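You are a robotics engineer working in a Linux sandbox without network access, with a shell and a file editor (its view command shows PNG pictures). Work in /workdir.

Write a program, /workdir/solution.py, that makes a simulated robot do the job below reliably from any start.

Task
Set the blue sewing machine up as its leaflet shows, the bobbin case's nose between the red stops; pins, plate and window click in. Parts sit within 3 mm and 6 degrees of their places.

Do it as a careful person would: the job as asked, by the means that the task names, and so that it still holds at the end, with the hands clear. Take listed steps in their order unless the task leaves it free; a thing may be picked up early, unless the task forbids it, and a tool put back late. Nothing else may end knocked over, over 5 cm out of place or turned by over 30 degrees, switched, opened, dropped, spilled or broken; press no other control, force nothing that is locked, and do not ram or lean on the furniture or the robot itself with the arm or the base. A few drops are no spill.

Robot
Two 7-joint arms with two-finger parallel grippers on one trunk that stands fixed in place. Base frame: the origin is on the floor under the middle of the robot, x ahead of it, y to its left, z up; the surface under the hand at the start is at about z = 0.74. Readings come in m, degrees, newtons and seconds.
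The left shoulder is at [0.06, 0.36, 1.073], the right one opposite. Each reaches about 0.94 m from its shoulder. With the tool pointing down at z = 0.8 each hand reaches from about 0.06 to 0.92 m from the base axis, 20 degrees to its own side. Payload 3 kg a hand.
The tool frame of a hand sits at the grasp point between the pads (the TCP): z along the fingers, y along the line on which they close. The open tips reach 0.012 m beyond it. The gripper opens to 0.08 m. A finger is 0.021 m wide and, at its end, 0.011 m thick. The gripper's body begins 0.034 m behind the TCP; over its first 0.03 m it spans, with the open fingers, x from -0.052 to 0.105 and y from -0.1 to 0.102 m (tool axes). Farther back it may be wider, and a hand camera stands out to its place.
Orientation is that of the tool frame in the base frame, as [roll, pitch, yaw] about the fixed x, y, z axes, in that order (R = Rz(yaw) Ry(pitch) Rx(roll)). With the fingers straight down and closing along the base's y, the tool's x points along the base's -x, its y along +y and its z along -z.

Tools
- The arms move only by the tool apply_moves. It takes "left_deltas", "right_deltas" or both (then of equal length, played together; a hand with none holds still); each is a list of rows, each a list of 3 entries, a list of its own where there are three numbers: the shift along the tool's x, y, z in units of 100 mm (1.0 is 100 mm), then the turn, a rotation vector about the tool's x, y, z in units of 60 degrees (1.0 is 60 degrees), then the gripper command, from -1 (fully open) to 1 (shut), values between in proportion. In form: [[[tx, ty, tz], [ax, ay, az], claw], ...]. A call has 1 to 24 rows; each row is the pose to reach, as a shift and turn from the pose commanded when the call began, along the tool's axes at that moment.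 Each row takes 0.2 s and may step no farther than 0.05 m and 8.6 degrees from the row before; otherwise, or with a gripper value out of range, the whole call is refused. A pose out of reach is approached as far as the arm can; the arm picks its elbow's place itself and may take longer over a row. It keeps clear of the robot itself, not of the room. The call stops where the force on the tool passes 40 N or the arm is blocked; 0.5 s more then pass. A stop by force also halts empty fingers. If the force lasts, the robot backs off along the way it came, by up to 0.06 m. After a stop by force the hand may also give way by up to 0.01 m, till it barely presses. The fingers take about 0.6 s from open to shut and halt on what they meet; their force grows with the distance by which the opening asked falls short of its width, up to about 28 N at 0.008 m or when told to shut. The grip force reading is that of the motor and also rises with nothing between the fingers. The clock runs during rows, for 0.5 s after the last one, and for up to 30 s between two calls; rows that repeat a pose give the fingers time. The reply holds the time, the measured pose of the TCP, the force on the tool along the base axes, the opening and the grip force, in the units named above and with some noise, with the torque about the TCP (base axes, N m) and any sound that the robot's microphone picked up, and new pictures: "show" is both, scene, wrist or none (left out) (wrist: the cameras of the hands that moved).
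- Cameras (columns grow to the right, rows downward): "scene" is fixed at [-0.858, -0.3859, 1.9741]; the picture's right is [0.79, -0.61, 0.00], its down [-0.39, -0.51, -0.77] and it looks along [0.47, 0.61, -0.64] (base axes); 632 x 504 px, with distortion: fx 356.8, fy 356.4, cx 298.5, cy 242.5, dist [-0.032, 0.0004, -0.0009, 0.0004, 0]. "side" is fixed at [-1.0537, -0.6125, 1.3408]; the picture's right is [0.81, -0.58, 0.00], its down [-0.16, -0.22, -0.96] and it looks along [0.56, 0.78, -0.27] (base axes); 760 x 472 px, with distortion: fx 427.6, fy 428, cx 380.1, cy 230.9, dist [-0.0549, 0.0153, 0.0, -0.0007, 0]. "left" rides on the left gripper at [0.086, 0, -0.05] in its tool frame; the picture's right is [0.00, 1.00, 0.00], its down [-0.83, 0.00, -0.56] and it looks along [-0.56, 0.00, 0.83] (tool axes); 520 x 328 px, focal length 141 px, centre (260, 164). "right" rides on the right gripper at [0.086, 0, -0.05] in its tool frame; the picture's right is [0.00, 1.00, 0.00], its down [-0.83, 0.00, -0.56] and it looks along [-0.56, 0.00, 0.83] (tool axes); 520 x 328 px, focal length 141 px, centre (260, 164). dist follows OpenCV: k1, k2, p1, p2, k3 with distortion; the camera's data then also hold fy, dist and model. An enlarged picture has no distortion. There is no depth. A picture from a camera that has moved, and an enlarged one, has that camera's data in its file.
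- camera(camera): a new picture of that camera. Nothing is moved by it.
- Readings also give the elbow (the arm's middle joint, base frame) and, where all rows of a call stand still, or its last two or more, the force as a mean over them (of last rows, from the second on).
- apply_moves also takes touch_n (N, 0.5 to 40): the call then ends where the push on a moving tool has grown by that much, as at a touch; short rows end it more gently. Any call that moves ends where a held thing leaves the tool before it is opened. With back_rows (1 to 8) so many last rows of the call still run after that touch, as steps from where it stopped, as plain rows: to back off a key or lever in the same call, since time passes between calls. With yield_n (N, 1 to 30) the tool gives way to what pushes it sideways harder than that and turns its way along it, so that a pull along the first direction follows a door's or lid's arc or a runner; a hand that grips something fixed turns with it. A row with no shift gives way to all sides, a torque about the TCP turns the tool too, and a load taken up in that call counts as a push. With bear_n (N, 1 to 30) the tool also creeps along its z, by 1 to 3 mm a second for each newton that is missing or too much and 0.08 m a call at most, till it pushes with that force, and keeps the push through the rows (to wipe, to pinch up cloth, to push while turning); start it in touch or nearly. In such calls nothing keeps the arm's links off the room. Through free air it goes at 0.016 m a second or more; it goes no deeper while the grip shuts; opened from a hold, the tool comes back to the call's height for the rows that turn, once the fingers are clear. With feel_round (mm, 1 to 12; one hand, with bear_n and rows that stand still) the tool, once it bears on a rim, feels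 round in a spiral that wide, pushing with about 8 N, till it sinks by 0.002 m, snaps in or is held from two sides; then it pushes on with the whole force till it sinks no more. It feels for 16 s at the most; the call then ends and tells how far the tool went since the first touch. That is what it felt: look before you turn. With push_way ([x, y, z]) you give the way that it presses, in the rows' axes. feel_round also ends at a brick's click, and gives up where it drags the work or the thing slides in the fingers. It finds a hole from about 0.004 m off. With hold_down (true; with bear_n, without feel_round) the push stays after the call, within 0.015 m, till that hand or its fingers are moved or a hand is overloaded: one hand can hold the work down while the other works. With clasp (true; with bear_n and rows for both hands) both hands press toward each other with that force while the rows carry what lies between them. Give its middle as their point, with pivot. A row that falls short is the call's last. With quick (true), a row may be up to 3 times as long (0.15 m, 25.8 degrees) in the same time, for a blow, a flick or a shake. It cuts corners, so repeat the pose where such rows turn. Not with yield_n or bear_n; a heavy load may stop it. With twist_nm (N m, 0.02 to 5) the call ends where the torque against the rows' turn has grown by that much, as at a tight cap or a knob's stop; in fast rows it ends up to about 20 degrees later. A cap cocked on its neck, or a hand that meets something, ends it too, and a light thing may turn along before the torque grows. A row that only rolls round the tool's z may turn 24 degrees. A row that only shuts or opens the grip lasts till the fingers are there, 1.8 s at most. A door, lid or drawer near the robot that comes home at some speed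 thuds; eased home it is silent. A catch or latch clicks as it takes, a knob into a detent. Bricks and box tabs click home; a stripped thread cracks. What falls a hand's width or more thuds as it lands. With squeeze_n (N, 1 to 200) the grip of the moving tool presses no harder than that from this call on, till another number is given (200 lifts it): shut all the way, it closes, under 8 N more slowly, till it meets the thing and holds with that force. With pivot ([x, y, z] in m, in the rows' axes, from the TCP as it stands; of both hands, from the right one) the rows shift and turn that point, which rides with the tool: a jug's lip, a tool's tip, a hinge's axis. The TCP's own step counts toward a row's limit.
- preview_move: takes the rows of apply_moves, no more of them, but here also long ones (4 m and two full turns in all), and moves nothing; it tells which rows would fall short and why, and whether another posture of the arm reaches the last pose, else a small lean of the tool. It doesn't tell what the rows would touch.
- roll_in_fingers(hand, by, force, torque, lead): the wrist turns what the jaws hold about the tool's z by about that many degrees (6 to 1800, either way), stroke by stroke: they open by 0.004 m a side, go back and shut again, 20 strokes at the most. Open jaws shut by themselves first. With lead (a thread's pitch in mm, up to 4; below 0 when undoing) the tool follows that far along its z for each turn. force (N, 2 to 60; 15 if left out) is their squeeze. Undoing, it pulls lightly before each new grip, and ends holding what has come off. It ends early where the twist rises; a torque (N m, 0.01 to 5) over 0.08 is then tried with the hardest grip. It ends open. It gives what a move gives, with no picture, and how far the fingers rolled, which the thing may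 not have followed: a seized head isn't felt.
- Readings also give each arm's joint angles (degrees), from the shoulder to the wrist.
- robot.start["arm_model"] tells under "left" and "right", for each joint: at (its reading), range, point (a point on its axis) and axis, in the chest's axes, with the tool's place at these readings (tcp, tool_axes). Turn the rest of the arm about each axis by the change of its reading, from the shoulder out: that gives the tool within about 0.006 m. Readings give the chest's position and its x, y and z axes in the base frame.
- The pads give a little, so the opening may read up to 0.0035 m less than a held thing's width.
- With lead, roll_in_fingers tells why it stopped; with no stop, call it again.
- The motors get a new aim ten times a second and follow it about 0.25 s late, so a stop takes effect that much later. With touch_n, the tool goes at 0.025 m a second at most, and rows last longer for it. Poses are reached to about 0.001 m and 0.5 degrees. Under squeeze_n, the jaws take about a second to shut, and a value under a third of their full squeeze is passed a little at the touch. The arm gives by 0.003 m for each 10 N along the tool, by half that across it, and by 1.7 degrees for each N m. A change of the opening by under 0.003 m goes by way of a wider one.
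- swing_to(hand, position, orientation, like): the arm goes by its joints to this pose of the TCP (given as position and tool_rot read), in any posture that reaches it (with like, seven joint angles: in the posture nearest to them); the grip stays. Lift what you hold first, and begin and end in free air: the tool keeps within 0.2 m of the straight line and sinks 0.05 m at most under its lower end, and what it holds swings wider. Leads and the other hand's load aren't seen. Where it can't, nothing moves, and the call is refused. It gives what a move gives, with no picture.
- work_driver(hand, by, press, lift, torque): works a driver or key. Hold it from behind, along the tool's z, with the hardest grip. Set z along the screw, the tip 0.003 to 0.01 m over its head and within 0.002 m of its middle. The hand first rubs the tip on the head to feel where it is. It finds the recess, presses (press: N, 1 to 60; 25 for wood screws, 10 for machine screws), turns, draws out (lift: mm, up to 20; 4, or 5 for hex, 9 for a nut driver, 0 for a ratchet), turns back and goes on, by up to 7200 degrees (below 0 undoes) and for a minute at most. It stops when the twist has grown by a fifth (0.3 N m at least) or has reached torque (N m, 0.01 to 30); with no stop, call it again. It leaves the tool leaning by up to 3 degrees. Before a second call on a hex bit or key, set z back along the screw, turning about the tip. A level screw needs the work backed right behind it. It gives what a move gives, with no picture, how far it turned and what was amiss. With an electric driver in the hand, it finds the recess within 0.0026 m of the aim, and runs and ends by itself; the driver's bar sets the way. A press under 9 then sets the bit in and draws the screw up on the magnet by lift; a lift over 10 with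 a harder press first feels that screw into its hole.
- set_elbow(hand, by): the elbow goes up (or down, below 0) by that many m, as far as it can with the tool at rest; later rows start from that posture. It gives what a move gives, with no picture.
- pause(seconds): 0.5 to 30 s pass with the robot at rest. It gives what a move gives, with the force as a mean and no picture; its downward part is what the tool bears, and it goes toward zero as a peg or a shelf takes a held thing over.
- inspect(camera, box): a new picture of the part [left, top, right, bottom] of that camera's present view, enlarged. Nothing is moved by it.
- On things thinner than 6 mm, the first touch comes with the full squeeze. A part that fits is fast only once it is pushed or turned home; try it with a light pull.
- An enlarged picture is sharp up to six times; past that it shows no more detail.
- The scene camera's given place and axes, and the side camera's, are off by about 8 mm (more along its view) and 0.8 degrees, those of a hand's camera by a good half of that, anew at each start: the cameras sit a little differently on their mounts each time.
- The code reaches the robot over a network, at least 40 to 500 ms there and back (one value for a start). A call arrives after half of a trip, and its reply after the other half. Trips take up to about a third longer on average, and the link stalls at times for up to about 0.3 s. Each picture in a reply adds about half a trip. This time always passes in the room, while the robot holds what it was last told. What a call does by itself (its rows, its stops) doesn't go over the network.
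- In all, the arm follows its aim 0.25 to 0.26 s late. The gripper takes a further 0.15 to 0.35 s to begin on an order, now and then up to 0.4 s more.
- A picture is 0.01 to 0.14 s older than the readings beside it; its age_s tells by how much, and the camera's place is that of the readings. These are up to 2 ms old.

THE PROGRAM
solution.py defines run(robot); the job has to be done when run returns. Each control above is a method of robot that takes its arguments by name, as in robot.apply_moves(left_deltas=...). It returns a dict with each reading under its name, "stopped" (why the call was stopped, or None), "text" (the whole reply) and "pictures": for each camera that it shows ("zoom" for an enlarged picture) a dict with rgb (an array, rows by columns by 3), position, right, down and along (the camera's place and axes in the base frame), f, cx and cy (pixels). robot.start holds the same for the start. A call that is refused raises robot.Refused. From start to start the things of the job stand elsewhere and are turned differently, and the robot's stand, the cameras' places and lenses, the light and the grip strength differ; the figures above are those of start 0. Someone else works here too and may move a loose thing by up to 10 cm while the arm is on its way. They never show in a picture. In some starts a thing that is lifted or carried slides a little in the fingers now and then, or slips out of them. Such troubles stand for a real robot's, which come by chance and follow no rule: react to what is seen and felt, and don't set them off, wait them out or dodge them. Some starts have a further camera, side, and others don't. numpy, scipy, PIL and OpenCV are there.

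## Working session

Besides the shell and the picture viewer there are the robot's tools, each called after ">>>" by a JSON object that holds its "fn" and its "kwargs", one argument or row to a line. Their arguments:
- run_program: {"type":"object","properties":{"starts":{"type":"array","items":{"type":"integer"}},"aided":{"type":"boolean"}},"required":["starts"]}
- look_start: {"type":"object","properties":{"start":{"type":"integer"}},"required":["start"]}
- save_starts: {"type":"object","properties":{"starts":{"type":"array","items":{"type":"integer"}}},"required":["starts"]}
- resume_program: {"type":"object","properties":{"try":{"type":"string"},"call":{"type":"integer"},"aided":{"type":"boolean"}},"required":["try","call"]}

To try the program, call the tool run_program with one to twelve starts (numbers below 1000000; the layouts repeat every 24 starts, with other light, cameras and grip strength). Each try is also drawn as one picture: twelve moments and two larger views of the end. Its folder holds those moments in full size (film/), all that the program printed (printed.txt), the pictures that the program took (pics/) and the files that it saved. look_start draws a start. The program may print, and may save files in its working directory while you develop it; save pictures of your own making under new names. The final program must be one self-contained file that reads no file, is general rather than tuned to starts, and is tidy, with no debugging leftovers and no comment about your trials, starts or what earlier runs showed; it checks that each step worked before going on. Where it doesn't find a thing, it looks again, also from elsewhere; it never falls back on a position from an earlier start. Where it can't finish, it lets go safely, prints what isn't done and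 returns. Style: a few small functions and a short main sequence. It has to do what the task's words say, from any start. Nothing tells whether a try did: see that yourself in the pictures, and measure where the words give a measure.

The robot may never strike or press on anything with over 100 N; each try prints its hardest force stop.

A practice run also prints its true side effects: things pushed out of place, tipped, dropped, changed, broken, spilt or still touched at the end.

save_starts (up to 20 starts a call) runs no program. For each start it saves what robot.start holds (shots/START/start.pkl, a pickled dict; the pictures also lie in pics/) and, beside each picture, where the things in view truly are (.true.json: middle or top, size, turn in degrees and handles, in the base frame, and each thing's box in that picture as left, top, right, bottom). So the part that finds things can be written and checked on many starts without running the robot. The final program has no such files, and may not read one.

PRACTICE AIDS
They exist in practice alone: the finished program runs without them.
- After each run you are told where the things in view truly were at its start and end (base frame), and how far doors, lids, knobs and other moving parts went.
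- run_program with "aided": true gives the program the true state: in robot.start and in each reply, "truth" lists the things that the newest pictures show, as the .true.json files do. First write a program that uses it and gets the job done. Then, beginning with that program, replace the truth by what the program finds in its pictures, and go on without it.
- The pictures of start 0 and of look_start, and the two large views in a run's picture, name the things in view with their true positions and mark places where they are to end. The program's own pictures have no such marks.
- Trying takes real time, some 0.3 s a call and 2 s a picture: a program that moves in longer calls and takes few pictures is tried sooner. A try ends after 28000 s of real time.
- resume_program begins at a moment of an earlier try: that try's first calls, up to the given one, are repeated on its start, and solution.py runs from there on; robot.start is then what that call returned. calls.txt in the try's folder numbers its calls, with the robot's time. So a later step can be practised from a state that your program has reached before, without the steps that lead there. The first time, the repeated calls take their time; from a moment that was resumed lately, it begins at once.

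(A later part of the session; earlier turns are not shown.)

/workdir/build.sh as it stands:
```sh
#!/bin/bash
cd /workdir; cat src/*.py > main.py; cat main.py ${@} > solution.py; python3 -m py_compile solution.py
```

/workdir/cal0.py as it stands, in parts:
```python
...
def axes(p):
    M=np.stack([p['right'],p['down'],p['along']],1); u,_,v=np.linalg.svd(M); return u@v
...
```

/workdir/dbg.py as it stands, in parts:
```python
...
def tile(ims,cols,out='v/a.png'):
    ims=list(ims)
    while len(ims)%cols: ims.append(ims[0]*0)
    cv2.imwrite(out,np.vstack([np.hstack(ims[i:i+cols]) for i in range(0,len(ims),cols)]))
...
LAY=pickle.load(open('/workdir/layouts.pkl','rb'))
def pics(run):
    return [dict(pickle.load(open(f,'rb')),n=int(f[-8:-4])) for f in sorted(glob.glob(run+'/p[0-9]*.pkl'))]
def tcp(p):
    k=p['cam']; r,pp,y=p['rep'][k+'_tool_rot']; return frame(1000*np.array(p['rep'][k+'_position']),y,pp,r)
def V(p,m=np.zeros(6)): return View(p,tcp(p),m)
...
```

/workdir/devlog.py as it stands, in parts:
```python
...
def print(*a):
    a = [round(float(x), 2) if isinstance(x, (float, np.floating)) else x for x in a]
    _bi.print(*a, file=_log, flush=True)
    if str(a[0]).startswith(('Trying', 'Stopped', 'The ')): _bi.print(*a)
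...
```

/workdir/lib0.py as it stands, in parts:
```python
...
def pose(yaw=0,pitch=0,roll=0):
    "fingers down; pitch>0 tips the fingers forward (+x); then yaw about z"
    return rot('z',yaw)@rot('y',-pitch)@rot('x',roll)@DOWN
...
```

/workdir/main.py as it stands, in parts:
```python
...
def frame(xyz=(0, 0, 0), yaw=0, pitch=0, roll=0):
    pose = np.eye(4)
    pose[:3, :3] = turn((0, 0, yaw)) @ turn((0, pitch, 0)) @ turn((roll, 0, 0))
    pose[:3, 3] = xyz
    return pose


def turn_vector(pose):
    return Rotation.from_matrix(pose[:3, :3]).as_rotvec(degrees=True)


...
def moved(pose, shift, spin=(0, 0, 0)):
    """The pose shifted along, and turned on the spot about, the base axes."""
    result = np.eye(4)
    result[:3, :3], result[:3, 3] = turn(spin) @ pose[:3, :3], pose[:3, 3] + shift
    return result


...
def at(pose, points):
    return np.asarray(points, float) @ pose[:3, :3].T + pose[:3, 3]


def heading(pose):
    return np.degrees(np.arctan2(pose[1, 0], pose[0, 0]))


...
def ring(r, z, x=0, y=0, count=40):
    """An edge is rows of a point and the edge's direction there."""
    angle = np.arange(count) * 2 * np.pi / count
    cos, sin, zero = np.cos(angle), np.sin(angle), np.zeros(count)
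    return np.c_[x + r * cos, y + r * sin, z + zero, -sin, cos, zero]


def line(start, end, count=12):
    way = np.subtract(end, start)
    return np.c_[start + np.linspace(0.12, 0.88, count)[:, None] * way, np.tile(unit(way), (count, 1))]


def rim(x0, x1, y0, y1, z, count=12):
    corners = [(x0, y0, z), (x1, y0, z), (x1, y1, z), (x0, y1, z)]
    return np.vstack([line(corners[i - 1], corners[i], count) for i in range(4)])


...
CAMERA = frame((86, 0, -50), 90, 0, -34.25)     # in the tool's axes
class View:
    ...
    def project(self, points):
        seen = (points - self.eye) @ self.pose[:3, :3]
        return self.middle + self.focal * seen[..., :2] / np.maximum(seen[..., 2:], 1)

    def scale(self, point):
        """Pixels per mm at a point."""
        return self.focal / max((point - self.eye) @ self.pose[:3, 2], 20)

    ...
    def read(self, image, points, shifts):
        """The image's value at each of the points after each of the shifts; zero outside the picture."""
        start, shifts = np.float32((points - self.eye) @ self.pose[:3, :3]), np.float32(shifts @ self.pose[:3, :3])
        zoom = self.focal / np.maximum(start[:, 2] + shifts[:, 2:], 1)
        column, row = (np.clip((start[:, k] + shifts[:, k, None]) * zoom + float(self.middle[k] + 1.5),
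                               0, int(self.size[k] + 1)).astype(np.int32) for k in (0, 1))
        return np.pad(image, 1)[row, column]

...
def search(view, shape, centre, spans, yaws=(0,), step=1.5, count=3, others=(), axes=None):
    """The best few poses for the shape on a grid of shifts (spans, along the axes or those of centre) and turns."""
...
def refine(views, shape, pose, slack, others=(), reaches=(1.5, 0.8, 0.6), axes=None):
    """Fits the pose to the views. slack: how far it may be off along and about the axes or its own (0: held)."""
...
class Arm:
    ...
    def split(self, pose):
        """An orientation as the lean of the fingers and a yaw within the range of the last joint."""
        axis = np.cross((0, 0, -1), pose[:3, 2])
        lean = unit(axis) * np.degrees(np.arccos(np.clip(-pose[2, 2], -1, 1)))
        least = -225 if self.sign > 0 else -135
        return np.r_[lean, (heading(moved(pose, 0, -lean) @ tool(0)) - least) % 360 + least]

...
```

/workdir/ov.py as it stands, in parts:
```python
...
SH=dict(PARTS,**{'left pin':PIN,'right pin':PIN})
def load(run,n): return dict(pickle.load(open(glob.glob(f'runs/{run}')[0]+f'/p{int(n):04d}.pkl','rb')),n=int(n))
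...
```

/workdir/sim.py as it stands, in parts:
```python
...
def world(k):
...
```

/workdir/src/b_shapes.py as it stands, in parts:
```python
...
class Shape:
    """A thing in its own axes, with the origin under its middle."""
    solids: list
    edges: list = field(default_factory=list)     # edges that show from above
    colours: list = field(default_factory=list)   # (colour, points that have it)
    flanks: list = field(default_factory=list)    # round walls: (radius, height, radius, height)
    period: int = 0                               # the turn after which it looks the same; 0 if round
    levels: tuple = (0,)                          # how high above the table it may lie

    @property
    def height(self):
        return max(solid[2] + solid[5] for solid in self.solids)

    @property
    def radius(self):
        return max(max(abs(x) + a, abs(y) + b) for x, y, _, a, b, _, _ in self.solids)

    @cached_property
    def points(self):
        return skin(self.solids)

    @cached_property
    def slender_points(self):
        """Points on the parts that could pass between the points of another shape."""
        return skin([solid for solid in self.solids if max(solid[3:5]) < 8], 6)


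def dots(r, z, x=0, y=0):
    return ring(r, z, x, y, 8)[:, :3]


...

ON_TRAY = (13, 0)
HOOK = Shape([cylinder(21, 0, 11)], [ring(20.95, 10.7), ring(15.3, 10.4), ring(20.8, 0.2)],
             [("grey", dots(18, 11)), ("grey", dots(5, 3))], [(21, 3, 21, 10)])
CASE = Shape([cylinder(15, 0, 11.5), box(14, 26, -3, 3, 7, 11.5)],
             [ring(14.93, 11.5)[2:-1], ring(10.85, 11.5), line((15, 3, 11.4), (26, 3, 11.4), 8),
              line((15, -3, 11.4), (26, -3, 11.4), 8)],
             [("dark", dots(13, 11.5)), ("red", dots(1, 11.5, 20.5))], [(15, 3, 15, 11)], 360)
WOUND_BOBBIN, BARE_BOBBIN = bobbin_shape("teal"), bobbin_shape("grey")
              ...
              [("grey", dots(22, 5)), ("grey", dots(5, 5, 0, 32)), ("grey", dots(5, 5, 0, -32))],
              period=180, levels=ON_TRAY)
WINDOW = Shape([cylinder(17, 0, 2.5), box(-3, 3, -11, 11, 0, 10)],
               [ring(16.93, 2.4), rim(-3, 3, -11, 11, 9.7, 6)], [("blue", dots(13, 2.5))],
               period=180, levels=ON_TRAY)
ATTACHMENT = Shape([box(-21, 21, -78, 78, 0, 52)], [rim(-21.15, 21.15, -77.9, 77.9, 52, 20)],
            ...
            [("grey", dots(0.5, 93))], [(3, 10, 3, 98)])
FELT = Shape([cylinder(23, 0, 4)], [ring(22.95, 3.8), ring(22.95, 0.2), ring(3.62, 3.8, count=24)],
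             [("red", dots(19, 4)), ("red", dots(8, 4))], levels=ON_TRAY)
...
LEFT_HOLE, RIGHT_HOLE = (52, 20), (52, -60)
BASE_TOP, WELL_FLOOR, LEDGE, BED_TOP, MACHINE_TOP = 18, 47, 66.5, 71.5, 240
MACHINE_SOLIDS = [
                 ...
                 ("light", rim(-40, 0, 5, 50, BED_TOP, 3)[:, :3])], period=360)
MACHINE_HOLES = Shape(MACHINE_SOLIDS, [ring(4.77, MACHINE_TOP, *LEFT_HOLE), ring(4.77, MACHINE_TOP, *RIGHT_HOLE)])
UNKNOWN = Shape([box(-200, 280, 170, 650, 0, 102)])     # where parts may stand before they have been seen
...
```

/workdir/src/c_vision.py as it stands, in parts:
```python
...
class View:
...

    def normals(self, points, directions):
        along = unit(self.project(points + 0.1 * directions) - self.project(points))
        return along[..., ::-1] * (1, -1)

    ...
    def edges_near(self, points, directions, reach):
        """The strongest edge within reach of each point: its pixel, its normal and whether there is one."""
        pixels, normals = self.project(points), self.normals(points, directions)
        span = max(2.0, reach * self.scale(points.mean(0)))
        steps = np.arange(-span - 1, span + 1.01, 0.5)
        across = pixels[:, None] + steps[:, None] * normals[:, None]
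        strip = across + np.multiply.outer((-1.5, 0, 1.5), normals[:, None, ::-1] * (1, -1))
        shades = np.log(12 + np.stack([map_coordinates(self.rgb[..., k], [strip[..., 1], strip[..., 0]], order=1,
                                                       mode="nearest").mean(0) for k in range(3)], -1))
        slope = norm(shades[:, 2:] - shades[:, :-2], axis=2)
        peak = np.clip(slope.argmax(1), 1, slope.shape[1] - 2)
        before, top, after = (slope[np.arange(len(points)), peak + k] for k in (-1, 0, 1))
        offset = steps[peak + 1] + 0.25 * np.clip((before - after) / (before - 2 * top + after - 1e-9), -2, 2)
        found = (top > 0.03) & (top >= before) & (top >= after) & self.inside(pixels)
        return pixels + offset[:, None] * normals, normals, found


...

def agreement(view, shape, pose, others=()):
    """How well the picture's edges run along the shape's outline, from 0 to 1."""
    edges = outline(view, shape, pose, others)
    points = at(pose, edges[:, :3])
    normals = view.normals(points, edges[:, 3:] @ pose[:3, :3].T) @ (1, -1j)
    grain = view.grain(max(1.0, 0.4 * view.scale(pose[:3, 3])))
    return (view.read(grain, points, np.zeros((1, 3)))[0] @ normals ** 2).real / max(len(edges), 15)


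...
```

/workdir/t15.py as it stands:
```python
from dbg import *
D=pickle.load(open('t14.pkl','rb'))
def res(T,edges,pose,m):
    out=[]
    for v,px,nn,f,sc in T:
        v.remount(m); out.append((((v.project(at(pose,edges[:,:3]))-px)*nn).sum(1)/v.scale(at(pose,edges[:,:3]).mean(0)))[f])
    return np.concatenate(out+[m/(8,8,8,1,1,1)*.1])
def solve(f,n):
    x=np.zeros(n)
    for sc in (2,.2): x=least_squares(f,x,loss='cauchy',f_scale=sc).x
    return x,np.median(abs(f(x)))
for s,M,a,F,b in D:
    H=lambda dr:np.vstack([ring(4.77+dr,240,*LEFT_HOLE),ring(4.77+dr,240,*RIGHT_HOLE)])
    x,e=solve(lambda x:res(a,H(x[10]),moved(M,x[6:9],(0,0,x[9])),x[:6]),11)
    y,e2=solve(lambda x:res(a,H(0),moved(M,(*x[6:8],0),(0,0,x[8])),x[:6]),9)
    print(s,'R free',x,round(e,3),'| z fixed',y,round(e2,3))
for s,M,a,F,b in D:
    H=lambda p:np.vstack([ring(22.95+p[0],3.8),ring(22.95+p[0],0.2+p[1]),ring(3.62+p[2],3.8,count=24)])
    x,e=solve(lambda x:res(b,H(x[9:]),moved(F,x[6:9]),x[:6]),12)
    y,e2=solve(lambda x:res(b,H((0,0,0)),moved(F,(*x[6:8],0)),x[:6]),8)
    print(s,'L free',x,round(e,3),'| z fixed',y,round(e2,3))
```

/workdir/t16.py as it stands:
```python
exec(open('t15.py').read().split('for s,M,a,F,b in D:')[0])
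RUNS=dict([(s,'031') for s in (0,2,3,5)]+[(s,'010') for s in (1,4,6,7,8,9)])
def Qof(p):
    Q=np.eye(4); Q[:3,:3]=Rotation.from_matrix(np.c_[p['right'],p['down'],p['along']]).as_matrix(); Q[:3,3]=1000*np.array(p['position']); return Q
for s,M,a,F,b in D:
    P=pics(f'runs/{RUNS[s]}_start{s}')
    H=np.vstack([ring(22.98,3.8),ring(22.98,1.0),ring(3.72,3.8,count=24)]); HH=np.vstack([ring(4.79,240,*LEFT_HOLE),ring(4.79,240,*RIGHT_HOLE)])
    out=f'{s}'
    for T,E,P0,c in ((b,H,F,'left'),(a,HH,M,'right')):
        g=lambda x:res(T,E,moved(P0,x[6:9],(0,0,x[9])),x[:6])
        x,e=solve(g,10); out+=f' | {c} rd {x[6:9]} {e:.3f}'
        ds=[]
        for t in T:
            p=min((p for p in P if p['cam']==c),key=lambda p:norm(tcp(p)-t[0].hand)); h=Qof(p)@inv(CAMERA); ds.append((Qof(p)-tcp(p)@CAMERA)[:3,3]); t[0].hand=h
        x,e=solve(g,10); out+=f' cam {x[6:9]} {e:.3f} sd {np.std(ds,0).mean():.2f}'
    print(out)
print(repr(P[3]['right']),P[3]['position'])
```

```bash
cd /workdir; python3 t16.py
```

```text
0 | left rd [-0.07 -0.01 -0.68] 0.120 cam [-0.1   0.12  0.06] 0.123 sd 0.15 | right rd [ 0.24  0.08 -0.17] 0.082 cam [-0.74  0.47 -0.28] 0.063 sd 0.14
2 | left rd [-0.36 -0.41 -0.2 ] 0.119 cam [-0.34 -0.36  0.29] 0.093 sd 0.20 | right rd [-0.22 -0.44  1.42] 0.066 cam [-0.26  0.52 -0.77] 0.066 sd 0.20
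3 | left rd [-0.19  0.16 -0.69] 0.152 cam [-0.15  0.16 -0.26] 0.111 sd 0.19 | right rd [-0.24  0.02  0.42] 0.082 cam [ 0.33 -0.41 -0.89] 0.072 sd 0.20
5 | left rd [-0.13 -0.02 -1.08] 0.155 cam [ 0.06 -0.2   0.57] 0.111 sd 0.25 | right rd [ 0.08 -0.24  1.37] 0.101 cam [-0.22 -0.79 -0.38] 0.060 sd 0.18
1 | left rd [-0.55 -0.02 -0.84] 0.135 cam [-0.49  0.26 -0.09] 0.139 sd 0.41 | right rd [ 0.03 -0.29  0.81] 0.094 cam [ 0.56  0.37 -0.25] 0.064 sd 0.29
4 | left rd [ 0.22 -0.07 -0.61] 0.126 cam [ 0.46 -0.12  0.27] 0.115 sd 0.19 | right rd [ 0.09 -0.22  0.35] 0.101 cam [ 0.49 -0.76 -0.48] 0.076 sd 0.19
6 | left rd [-0.35  0.63  0.22] 0.095 cam [ 0.05  0.35 -0.28] 0.106 sd 0.18 | right rd [-0.18 -0.1  -0.74] 0.091 cam [ 0.91  0.52 -0.22] 0.098 sd 0.28
7 | left rd [-0.62 -0.24 -1.44] 0.116 cam [-0.33 -0.39  0.29] 0.154 sd 0.16 | right rd [-0.05 -0.48  0.59] 0.075 cam [ 0.33  0.1  -0.37] 0.081 sd 0.24
8 | left rd [ 0.07 -0.05 -0.15] 0.105 cam [-0.41 -0.24 -0.13] 0.115 sd 0.22 | right rd [ 0.19 -0.08 -0.06] 0.082 cam [-0.7   0.33  0.12] 0.060 sd 0.18
9 | left rd [-0.05  0.32  0.09] 0.101 cam [-0.12  0.3  -0.13] 0.099 sd 0.19 | right rd [-0.12 -0.05  0.35] 0.090 cam [-0.37 -0.69 -0.8 ] 0.070 sd 0.19
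array([-0.35,  0.94,  0.  ]) [ 0.63 -0.25  1.12]
```

```bash
cd /workdir; cat > t18.py <<'E'
from dbg import *
def Qof(p):
    Q=np.eye(4); Q[:3,:3]=Rotation.from_matrix(np.c_[p['right'],p['down'],p['along']]).as_matrix(); Q[:3,3]=1000*np.array(p['position']); return Q
for s in (0,2,3,5):
    P=pics(f'runs/031_start{s}')
    for c in ('left','right'):
        ps=[p for p in P if p['cam']==c]
        d=np.array([(Qof(p)-tcp(p)@CAMERA)[:3,3] for p in ps]); r=np.array([turn_vector(Qof(p)@inv(tcp(p)@CAMERA)) for p in ps])
        print(s,c,len(ps),d.mean(0),d.std(0),r.mean(0),r.std(0))
E
python3 t18.py
```

```text
0 left 45 [-0.35  0.    0.72] [0.26 0.22 0.18] [ 0.02  0.02 -0.03] [0.03 0.03 0.03]
0 right 8 [-0.97  0.49  0.11] [0.12 0.15 0.18] [ 0.01  0.02 -0.02] [0.04 0.04 0.02]
2 left 48 [-0.32  0.08  0.69] [0.24 0.32 0.24] [-0.05  0.   -0.02] [0.03 0.04 0.06]
2 right 7 [-0.45  0.54  0.15] [0.26 0.15 0.12] [-0.04  0.01 -0.02] [0.04 0.05 0.03]
3 left 36 [0.05 0.03 0.71] [0.33 0.24 0.24] [0.   0.03 0.11] [0.04 0.04 0.05]
3 right 6 [ 0.38 -0.6   0.02] [0.2  0.2  0.22] [0.02 0.05 0.12] [0.04 0.04 0.01]
5 left 50 [-0.18 -0.2   0.82] [0.21 0.29 0.25] [0.03 0.   0.03] [0.04 0.05 0.04]
5 right 8 [-0.53 -1.05  0.15] [0.19 0.16 0.21] [ 0.05 -0.    0.02] [0.04 0.04 0.05]
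```

```bash
cd /workdir; cat > t19.py <<'E'
import re
exec(open('t15.py').read().split('for s,M,a,F,b in D:')[0])
from ov import load,SH
H=np.vstack([ring(22.98,3.8),ring(22.98,1.0),ring(3.72,3.8,count=24)])
for s,M,a,F,b in D[:4]:
    x,e=solve(lambda x:res(b,H,moved(F,x[6:9]),x[:6]),9)
    y,e2=solve(lambda x:res(b,H,moved(F,(*x[6:8],0)),x[:6]),8)
    print(s,x,y,round(e,3),round(e2,3))
    L=open(f'runs/031_start{s}/log.txt').read()
    ms=re.findall(r'\[(\d+)\] pic\n  measure ([a-z ]+) \[',L)
    for (n1,a1),(n2,a2) in zip(ms[::2],ms[1::2]):
        if a1=='window': continue
        o=a1.ljust(13)
        for m,dz in ((x[:6],x[8]),(y[:6],0)):
            r=[]
            for n in (n1,n2):
                p=load(f'031_start{s}',n); P=p['things'][a1].copy(); P[2,3]=(753 if P[2,3]>748 else 740)+dz
                v=V(p,m); sh=SH[a1]; P=search(v,sh,P,(5,5,0),step=1,count=1)[0]; r.append(refine([v],sh,P,(3,3,0,0,0,5*bool(sh.period))))
            o+=f' {(r[1]-r[0])[:2,3]}'.ljust(16)+f'{r[0][:2,3]}'.ljust(18)
        print(o)
E
python3 t19.py
```

```text
0 [ 1.14  3.46  0.27  0.32 -0.17  0.27 -0.05 -0.02 -0.62] [ 1.05  3.88 -0.38  0.32 -0.17  0.3  -0.07 -0.07] 0.124 0.134
hook          [ 0.19 -0.04]  [563.88  68.24]    [ 0.38 -0.02]  [563.53  68.19]   
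bobbin case   [-0.16 -0.28]  [569.94 175.88]    [-0.18 -0.34]  [569.97 176.23]   
wound bobbin  [0.62 0.19]    [560.91 228.11]    [0.7 0.2]      [560.63 227.89]   
plate         [ 0.09 -0.73]  [690.61 315.59]    [ 0.13 -0.79]  [690.25 315.54]   
2 [ 0.18  0.4  -3.76  0.32  0.21  0.62 -0.36 -0.41 -0.19] [ 0.17  0.53 -3.94  0.32  0.21  0.63 -0.36 -0.42] 0.119 0.118
hook          [-0.56 -0.59]  [700.97  24.03]    [-0.57 -0.62]  [701.03  24.09]   
bobbin case   [ 0.25 -0.54]  [552.48 124.39]    [ 0.27 -0.54]  [552.4  124.33]   
wound bobbin  [-0.61 -0.57]  [540.02 190.11]    [-0.57 -0.54]  [539.92 190.08]   
plate         [ 0.75 -0.54]  [697.98 331.83]    [ 0.77 -0.54]  [697.88 331.83]   
3 [-0.29 -7.15 -0.23 -0.29 -0.06  0.36 -0.19  0.16 -0.69] [-0.26 -6.49 -1.01 -0.25 -0.07  0.37 -0.17  0.13] 0.152 0.157
hook          [ 2.22 -0.31]  [518.51  85.08]    [ 2.56 -0.25]  [518.15  85.12]   
bobbin case   [-0.16 -1.49]  [576.4   69.55]    [-0.05 -1.85]  [576.31  69.85]   
wound bobbin  [0.24 0.13]    [595.39 196.  ]    [-0.08  0.17]  [595.7  195.98]   
plate         [ 1.4  -0.58]  [675.72 388.96]    [ 1.8 -0.8]    [675.37 388.95]   
5 [ 0.84 -0.54 -6.66 -0.12  0.18 -0.37 -0.13 -0.02 -1.08] [ 0.66  0.12 -7.77 -0.14  0.2  -0.36 -0.14 -0.12] 0.155 0.167
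hook          [1.79 0.61]    [631.99 -16.5 ]    [1.85 0.61]    [631.38 -16.61]   
bobbin case   [-0.36 -1.04]  [608.99 125.53]    [-0.44 -1.16]  [608.85 125.51]   
bobbin case   [1.4  0.42]    [ 558.71 -202.15]  [1.47 0.39]    [ 558.11 -202.26] 
bobbin case   [ 0.25 -0.04]  [ 585.1  -204.66]  [ 0.3  -0.07]  [ 584.51 -204.75] 
wound bobbin  [0.9  1.67]    [588.75 199.43]    [1.01 1.68]    [588.55 198.87]   
plate         [ 1.45 -1.15]  [744.49 308.54]    [ 1.47 -1.23]  [743.9  308.49]   
```

```bash
cd /workdir; grep -B1 "measure window" runs/031_start2/log.txt | head -8; cat > t20.py <<'E'
from ov import *
ims=[]
for run,n in (('031_start0',158),('031_start0',174),('031_start3',169),('031_start3',187),('031_start5',202),('031_start5',219),('031_start5',222),('031_start5',228)):
    p=load(run,n); v=V(p,p['mount']); pose=p['things']['window']
    if pose is None: pose=load(run,222)['things']['window']
    c=v.project(at(pose,(0,0,5))); r=24*v.scale(pose[:3,3])
    M=np.array([[-140/r,0,140+c[0]*140/r],[0,-140/r,140+c[1]*140/r]])
    ims.append(cv2.warpAffine(np.clip(p['rgb']*(170/np.percentile(v.rgb,90)),0,255).astype(np.uint8)[...,::-1].copy(),M,(280,280),flags=cv2.INTER_CUBIC))
tile(ims,4)
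E
python3 t20.py
```

```text
   [161] pic
  measure window [ 1.27 -0.19  0.  ] -1.2 0.76
   [164] pic
  measure window [-1.99 -0.52  0.  ] 13.2 0.74
--
   [178] pic
  measure window [-0.39 -0.82  0.  ] -0.4 0.8
   [181] pic
```

View /workdir/v/a.png

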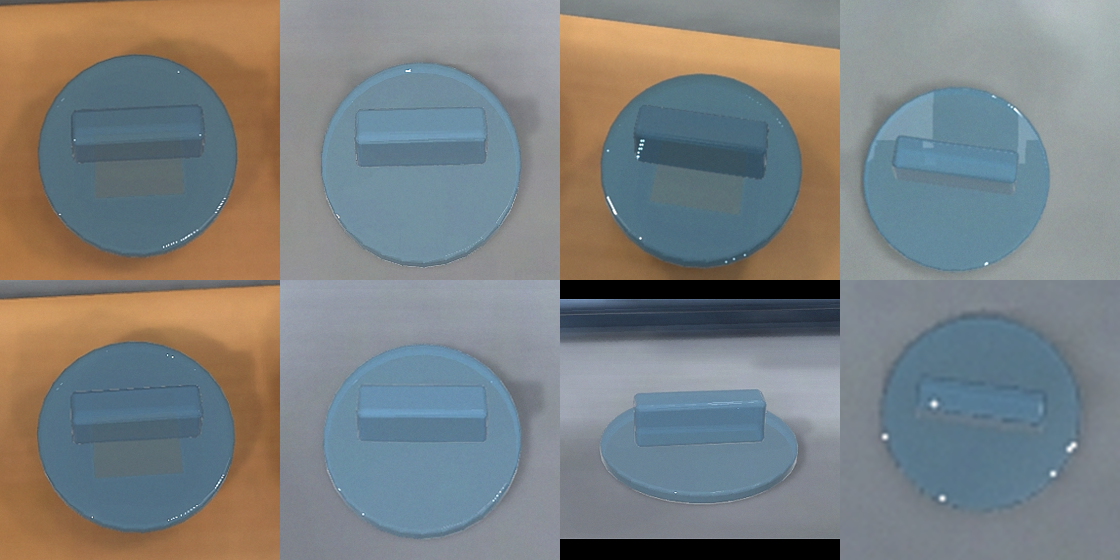

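```bash
cd /workdir; python3 - <<'E'
from sim import *
for k in range(24):
    L,R,T=world(k); P=inv(T['plate'].pose); M=inv(T['machine'].pose)
    print(k,round(heading(T['plate'].pose)),[at(P,T[n].pose[:3,3])[:2].round().astype(int).tolist() for n in ('window','felt','felt2')],at(M,T['plate'].pose[:3,3])[:2].round(), 'pin',at(M,T['block'].pose[:3,3])[:2].round(),'cone',at(M,T['cone'].pose[:3,3])[:2].round(),'att',at(M,T['attachment'].pose[:3,3])[:2].round(),round(heading(T['attachment'].pose)))
E
cat runs/031_start3/printed.txt | head; ls runs/031_start3 | grep -v pkl
```

```text
0 0 [[0, -80], [0, -135], [0, -205]] [ 32. 515.] pin [180. 274.] cone [146. 598.] att [154. 463.] -178
1 -1 [[-1, -80], [-1, -135], [0, -205]] [ 38. 554.] pin [116. 318.] cone [-104.  588.] att [129. 510.] 3
2 -1 [[0, -80], [0, -135], [2, -205]] [ 40. 532.] pin [168. 254.] cone [-97. 598.] att [155. 557.] 147
3 3 [[0, -80], [0, -135], [-1, -205]] [ 17. 539.] pin [140. 255.] cone [169. 541.] att [-123.  457.] 178
4 -1 [[0, -80], [0, -135], [0, -205]] [ 31. 514.] pin [133. 304.] cone [-96. 599.] att [125. 510.] -4
5 -4 [[0, -79], [-1, -134], [-1, -205]] [ 36. 558.] pin [130. 275.] cone [-118.  505.] att [151. 505.] -168
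6 -8 [[-1, -80], [-1, -134], [-1, -205]] [ 40. 514.] pin [131. 314.] cone [-92. 582.] att [147. 488.] 17
7 -5 [[0, -80], [0, -136], [0, -205]] [ 36. 520.] pin [132. 340.] cone [-139.  438.] att [135. 516.] -169
8 0 [[0, -80], [-1, -135], [-1, -205]] [ 55. 515.] pin [152. 327.] cone [-125.  425.] att [156. 544.] 174
9 -1 [[0, -80], [0, -135], [1, -205]] [ 31. 488.] pin [160. 310.] cone [-27. 613.] att [142. 476.] 154
10 0 [[0, -80], [1, -135], [1, -205]] [ 19. 545.] pin [130. 310.] cone [-62. 616.] att [ 96. 553.] 177
11 9 [[0, -80], [0, -136], [0, -206]] [ 18. 558.] pin [156. 317.] cone [162. 422.] att [141. 558.] -6
12 -1 [[0, -80], [1, -135], [2, -205]] [ 38. 519.] pin [149. 317.] cone [-71. 606.] att [146. 496.] -162
13 -6 [[0, -80], [1, -136], [1, -205]] [ 46. 465.] pin [144. 270.] cone [-142.  471.] att [145. 501.] 2
14 -2 [[-1, -80], [-1, -135], [-2, -204]] [ 49. 523.] pin [181. 245.] cone [-59. 593.] att [149. 515.] 10
15 -7 [[0, -80], [-1, -135], [-1, -205]] [ 52. 541.] pin [161. 309.] cone [-69. 558.] att [142. 456.] 175
16 0 [[0, -80], [0, -135], [-1, -205]] [ 38. 533.] pin [134. 262.] cone [-61. 215.] att [144. 451.] 1
17 -5 [[0, -80], [0, -136], [0, -206]] [ 59. 549.] pin [137. 302.] cone [-62. 611.] att [163. 515.] 19
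18 -4 [[1, -80], [0, -134], [1, -204]] [ 34. 481.] pin [118. 290.] cone [-122.  516.] att [126. 532.] -6
19 0 [[0, -80], [0, -135], [0, -205]] [ 39. 479.] pin [128. 277.] cone [-134.  440.] att [128. 494.] -177
20 5 [[-1, -79], [-1, -134], [-1, -205]] [ 32. 542.] pin [129. 300.] cone [-61. 561.] att [141. 512.] -13
21 -4 [[1, -79], [1, -134], [2, -204]] [ 34. 537.] pin [160. 202.] cone [-84. 227.] att [129. 479.] 3
22 -3 [[-1, -80], [-1, -135], [-1, -205]] [ 44. 484.] pin [150. 270.] cone [-46. 588.] att [136. 493.] 7
23 7 [[0, -80], [1, -135], [0, -206]] [  8. 545.] pin [134. 298.] cone [-146.  608.] att [146. 523.] -25
Trying again: the window slipped out of the fingers.
Trying again: the window is not where it was.
Trying again: the window is not where it was.
Trying again: the window is not where it was.
Stopped: the window could not be fitted. Not fitted: window, attachment, right pin, left pin, left felt, right felt, spool, cone, bare bobbin, spool holder.
calls.txt
film
film.png
log.txt
pics
printed.txt
solution.py
```

```bash
cd /workdir; python3 - <<'E'
import re
p='src/b_shapes.py'; s=open(p).read()
s=s.replace('''    levels: tuple = (0,)                          # how high above the table it may lie
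''','''    level: float = 0                              # how high above the table it is laid out
    pointer: object = None                        # rates a turn by a picture, where the outline tells it poorly
''')
s=s.replace('''ON_TRAY = (13, 0)
''','''def red_nose(view, pose):
    """How well the red mark on the bobbin case's nose lies along the pose's x axis."""
    r, g, _ = view.patch(pose, np.arange(18, 25), np.arange(-2.4, 2.5, 0.2), 11.5)
    return (r - g).mean()


def rib_lines(view, pose):
    """How sharply the faint edges of the window's rib run along the pose's y axis."""
    return (np.diff(view.patch(pose, np.arange(-8, 8, 0.4), np.arange(-9, 10), 6).mean(2)) ** 2).sum()


TRAY_LEVEL = 13
''')
s=s.replace('''             [ring(14.93, 11.5)[2:-1], ring(10.85, 11.5), line((15, 3, 11.4), (26, 3, 11.4), 8),
              line((15, -3, 11.4), (26, -3, 11.4), 8)],
             [("dark", dots(13, 11.5)), ("red", dots(1, 11.5, 20.5))], [(15, 3, 15, 11)], 360)''','''             [ring(14.93, 11.5)[2:-1], ring(10.85, 11.5)],
             [("dark", dots(13, 11.5)), ("red", dots(1, 11.5, 21))], [(15, 3, 15, 11)], 360, pointer=red_nose)''')
s=s.replace('''               [ring(16.93, 2.4), rim(-3, 3, -11, 11, 9.7, 6)], [("blue", dots(13, 2.5))],
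               period=180, levels=ON_TRAY)''','''               [ring(16.93, 2.4), ring(16.93, 0.2)], [("blue", dots(13, 2.5))],
               period=180, level=TRAY_LEVEL, pointer=rib_lines)''')
s=s.replace("levels=ON_TRAY","level=TRAY_LEVEL")
s=s.replace("[ring(22.95, 3.8), ring(22.95, 0.2), ring(3.62, 3.8, count=24)]","[ring(22.98, 3.8), ring(22.98, 1), ring(3.72, 3.8, count=24)]")
s=s.replace("ring(4.77,","ring(4.79,")
s=s.replace("= 18, 47, 66.5, 71.5, 240","= 18, 46.7, 66.8, 71.8, 240")
open(p,'w').write(s)
p='src/c_vision.py'; s=open(p).read()
s=s.replace('''    def normals(self''','''    def patch(self, pose, xs, ys, z):
        """The logarithms of red, green and blue on a level grid in the pose's axes."""
        pixels = self.project(at(pose, [[(x, y, z) for y in ys] for x in xs]))
        return self.shades(pixels)

    def shades(self, pixels):
        rows_columns = [pixels[..., 1], pixels[..., 0]]
        return np.log([12 + map_coordinates(self.rgb[..., k], rows_columns, order=1, mode="nearest") for k in range(3)])

    def normals(self''')
s=s.replace('''        shades = np.log(12 + np.stack([map_coordinates(self.rgb[..., k], [strip[..., 1], strip[..., 0]], order=1,
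                                                       mode="nearest").mean(0) for k in range(3)], -1))
        slope = norm(shades[:, 2:] - shades[:, :-2], axis=2)
''','''        shades = self.shades(strip).mean(1)
        slope = norm(shades[..., 2:] - shades[..., :-2], axis=0)
''')
s=s.replace('''def agreement(''','''def align(view, shape, pose, others=(), reaches=(1.5, 0.8, 0.6)):
    """Fits the place and turn of a thing that stands on something level."""
    pose = refine([view], shape, pose, (3, 3, 0, 0, 0, 5 * bool(shape.period and not shape.pointer)), others, reaches)
    for span, step in ((shape.period / 2, 3), (3, 0.5)) if shape.pointer else ():
        turns = [pose @ frame(yaw=yaw) for yaw in np.arange(-span, span, step)]
        pose = max(turns, key=lambda turned: shape.pointer(view, turned))
    return pose


def agreement(''')
open(p,'w').write(s)
E
./build.sh; cat > t21.py <<'E'
import re
from ov import *
for s in (0,2,3,5):
    L=open(f'runs/031_start{s}/log.txt').read()
    ms=re.findall(r'\[(\d+)\] pic\n  measure ([a-z ]+) \[',L)
    tr={t['name']:t['yaw'] for t in LAY[s][1]}; print(s,'true yaw',tr['bobbin window']+90,tr['bobbin case']+90)
    for (n1,a1),(n2,a2) in zip(ms[::2],ms[1::2]):
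        o=a1.ljust(13)
        for n in (n1,n2):
            p=load(f'031_start{s}',n); P=p['things'][a1].copy(); P[2,3]=(753 if P[2,3]>748 else 740)
            v=V(p,p['mount']); sh=SH[a1]; Q=search(v,sh,P,(8,8,0),step=1,count=1,yaws=(-6,0,6))
            if not Q: o+=' none'; continue
            Q=align(v,sh,Q[0]); Z=refine([v],sh,Q,(9,9,20,0,0,0))
            o+=f' {n} {Q[:2,3]} {heading(Q):.1f} a{agreement(v,sh,Q):.2f} dz {(Z-Q)[2,3]:.1f}'.ljust(52)
        print(o)
E
python3 t21.py
```

```text
0 true yaw 0.0 253.0
hook          60 [563.57  68.29] 6.0 a0.85 dz -0.7                63 [562.61  68.19] 6.0 a0.75 dz -0.6               
bobbin case   81 [570.11 176.34] -106.5 a0.88 dz -0.3             84 [570.28 176.99] -106.6 a0.94 dz -1.0            
wound bobbin  107 [560.48 227.91] 24.0 a0.98 dz 0.0               110 [559.47 227.15] 24.0 a0.77 dz -2.1             
plate         132 [690.27 315.6 ] -0.1 a0.97 dz -0.3              135 [689.34 315.  ] 0.0 a0.76 dz -0.6              
window        158 [689.96 235.23] -0.2 a0.95 dz -1.4              161 [688.95 234.98] -0.3 a0.79 dz -1.0             
window        174 [507.76 -69.69] 0.9 a0.83 dz -2.3               177 [508.41 -69.37] 0.0 a0.61 dz -1.1              
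2 true yaw -1.0 36.0
hook          59 [701.14  24.23] -135.0 a0.71 dz 0.4              62 [700.71  23.76] -129.0 a0.63 dz 0.1             
bobbin case   85 [552.38 124.29] 36.4 a0.86 dz -0.2               88 [552.41 123.56] 35.9 a0.90 dz -0.5              
wound bobbin  111 [539.86 190.05] 21.0 a0.96 dz 0.9               114 [540.21 189.88] 21.0 a0.94 dz 0.6              
plate         135 [697.84 331.82] -0.8 a0.97 dz -0.0              138 [698.33 331.19] -1.0 a0.82 dz 0.4              
window        161 [697.   251.73] -0.6 a0.95 dz -0.8              164 [696.75 251.29] -0.8 a0.89 dz -0.3             
window        178 [ 508.44 -151.38] 1.1 a0.90 dz 0.8              181 [ 507.68 -150.77] 0.7 a0.71 dz -0.3            
3 true yaw 3.0 -79.0
hook          61 [518.16  85.05] 6.0 a0.88 dz 0.4                 64 [519.38  84.42] 6.0 a0.75 dz 0.4                
bobbin case   87 [576.35  70.04] -79.1 a0.83 dz 0.3               90 [575.92  69.75] -79.3 a0.92 dz -0.6             
wound bobbin  115 [595.88 196.02] 174.0 a0.97 dz 0.8              118 [595.29 196.13] 180.0 a0.93 dz 0.2             
plate         144 [675.36 388.97] 2.5 a0.97 dz 0.2                147 [675.36 388.97] 2.4 a0.76 dz 0.1               
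window        169 [678.9  308.79] -177.4 a0.89 dz -1.2            172 [678.75 308.94] -176.4 a0.81 dz -0.7           
window        187 [596.62 150.59] -81.2 a0.59 dz -12.8            190 [596.58 154.78] -81.4 a0.30 dz -14.5           
window        198 [597.25 151.18] -80.8 a0.60 dz -10.9            201 [594.71 156.02] -81.1 a0.38 dz -14.3           
window        209 [596.47 150.71] -81.5 a0.65 dz -12.1            212 [594.87 155.6 ] -81.3 a0.39 dz -14.4           
5 true yaw -4.0 -72.0
hook          61 [631.37 -16.48] -6.0 a0.86 dz -0.1               64 [631.79 -16.3 ] -6.0 a0.70 dz 0.0               
bobbin case   86 [609.21 126.01] -72.5 a0.79 dz -2.5              89 [608.98 125.51] -73.2 a0.83 dz -0.1             
bobbin case   103 [ 558.   -202.13] 0.1 a0.90 dz -0.4             106 [ 557.91 -201.75] -0.0 a0.92 dz -0.6           
bobbin case   121 [ 584.42 -204.64] -3.1 a0.86 dz -0.1            124 [ 583.32 -204.56] -3.5 a0.83 dz -1.0           
wound bobbin  148 [588.35 198.79] 54.0 a0.98 dz 0.6               151 [588.71 199.38] 66.0 a0.94 dz 0.4              
plate         176 [743.91 308.58] -4.3 a0.97 dz 0.1               179 [743.99 308.39] -4.3 a0.89 dz 0.1              
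window        202 [737.36 229.25] -3.7 a0.86 dz -1.7              205 [737.69 228.92] -3.9 a0.88 dz -0.7             
window        219 [ 559.12 -200.93] 0.6 a0.91 dz -1.1             222 [ 558.57 -200.81] 0.7 a0.66 dz -0.5            
```

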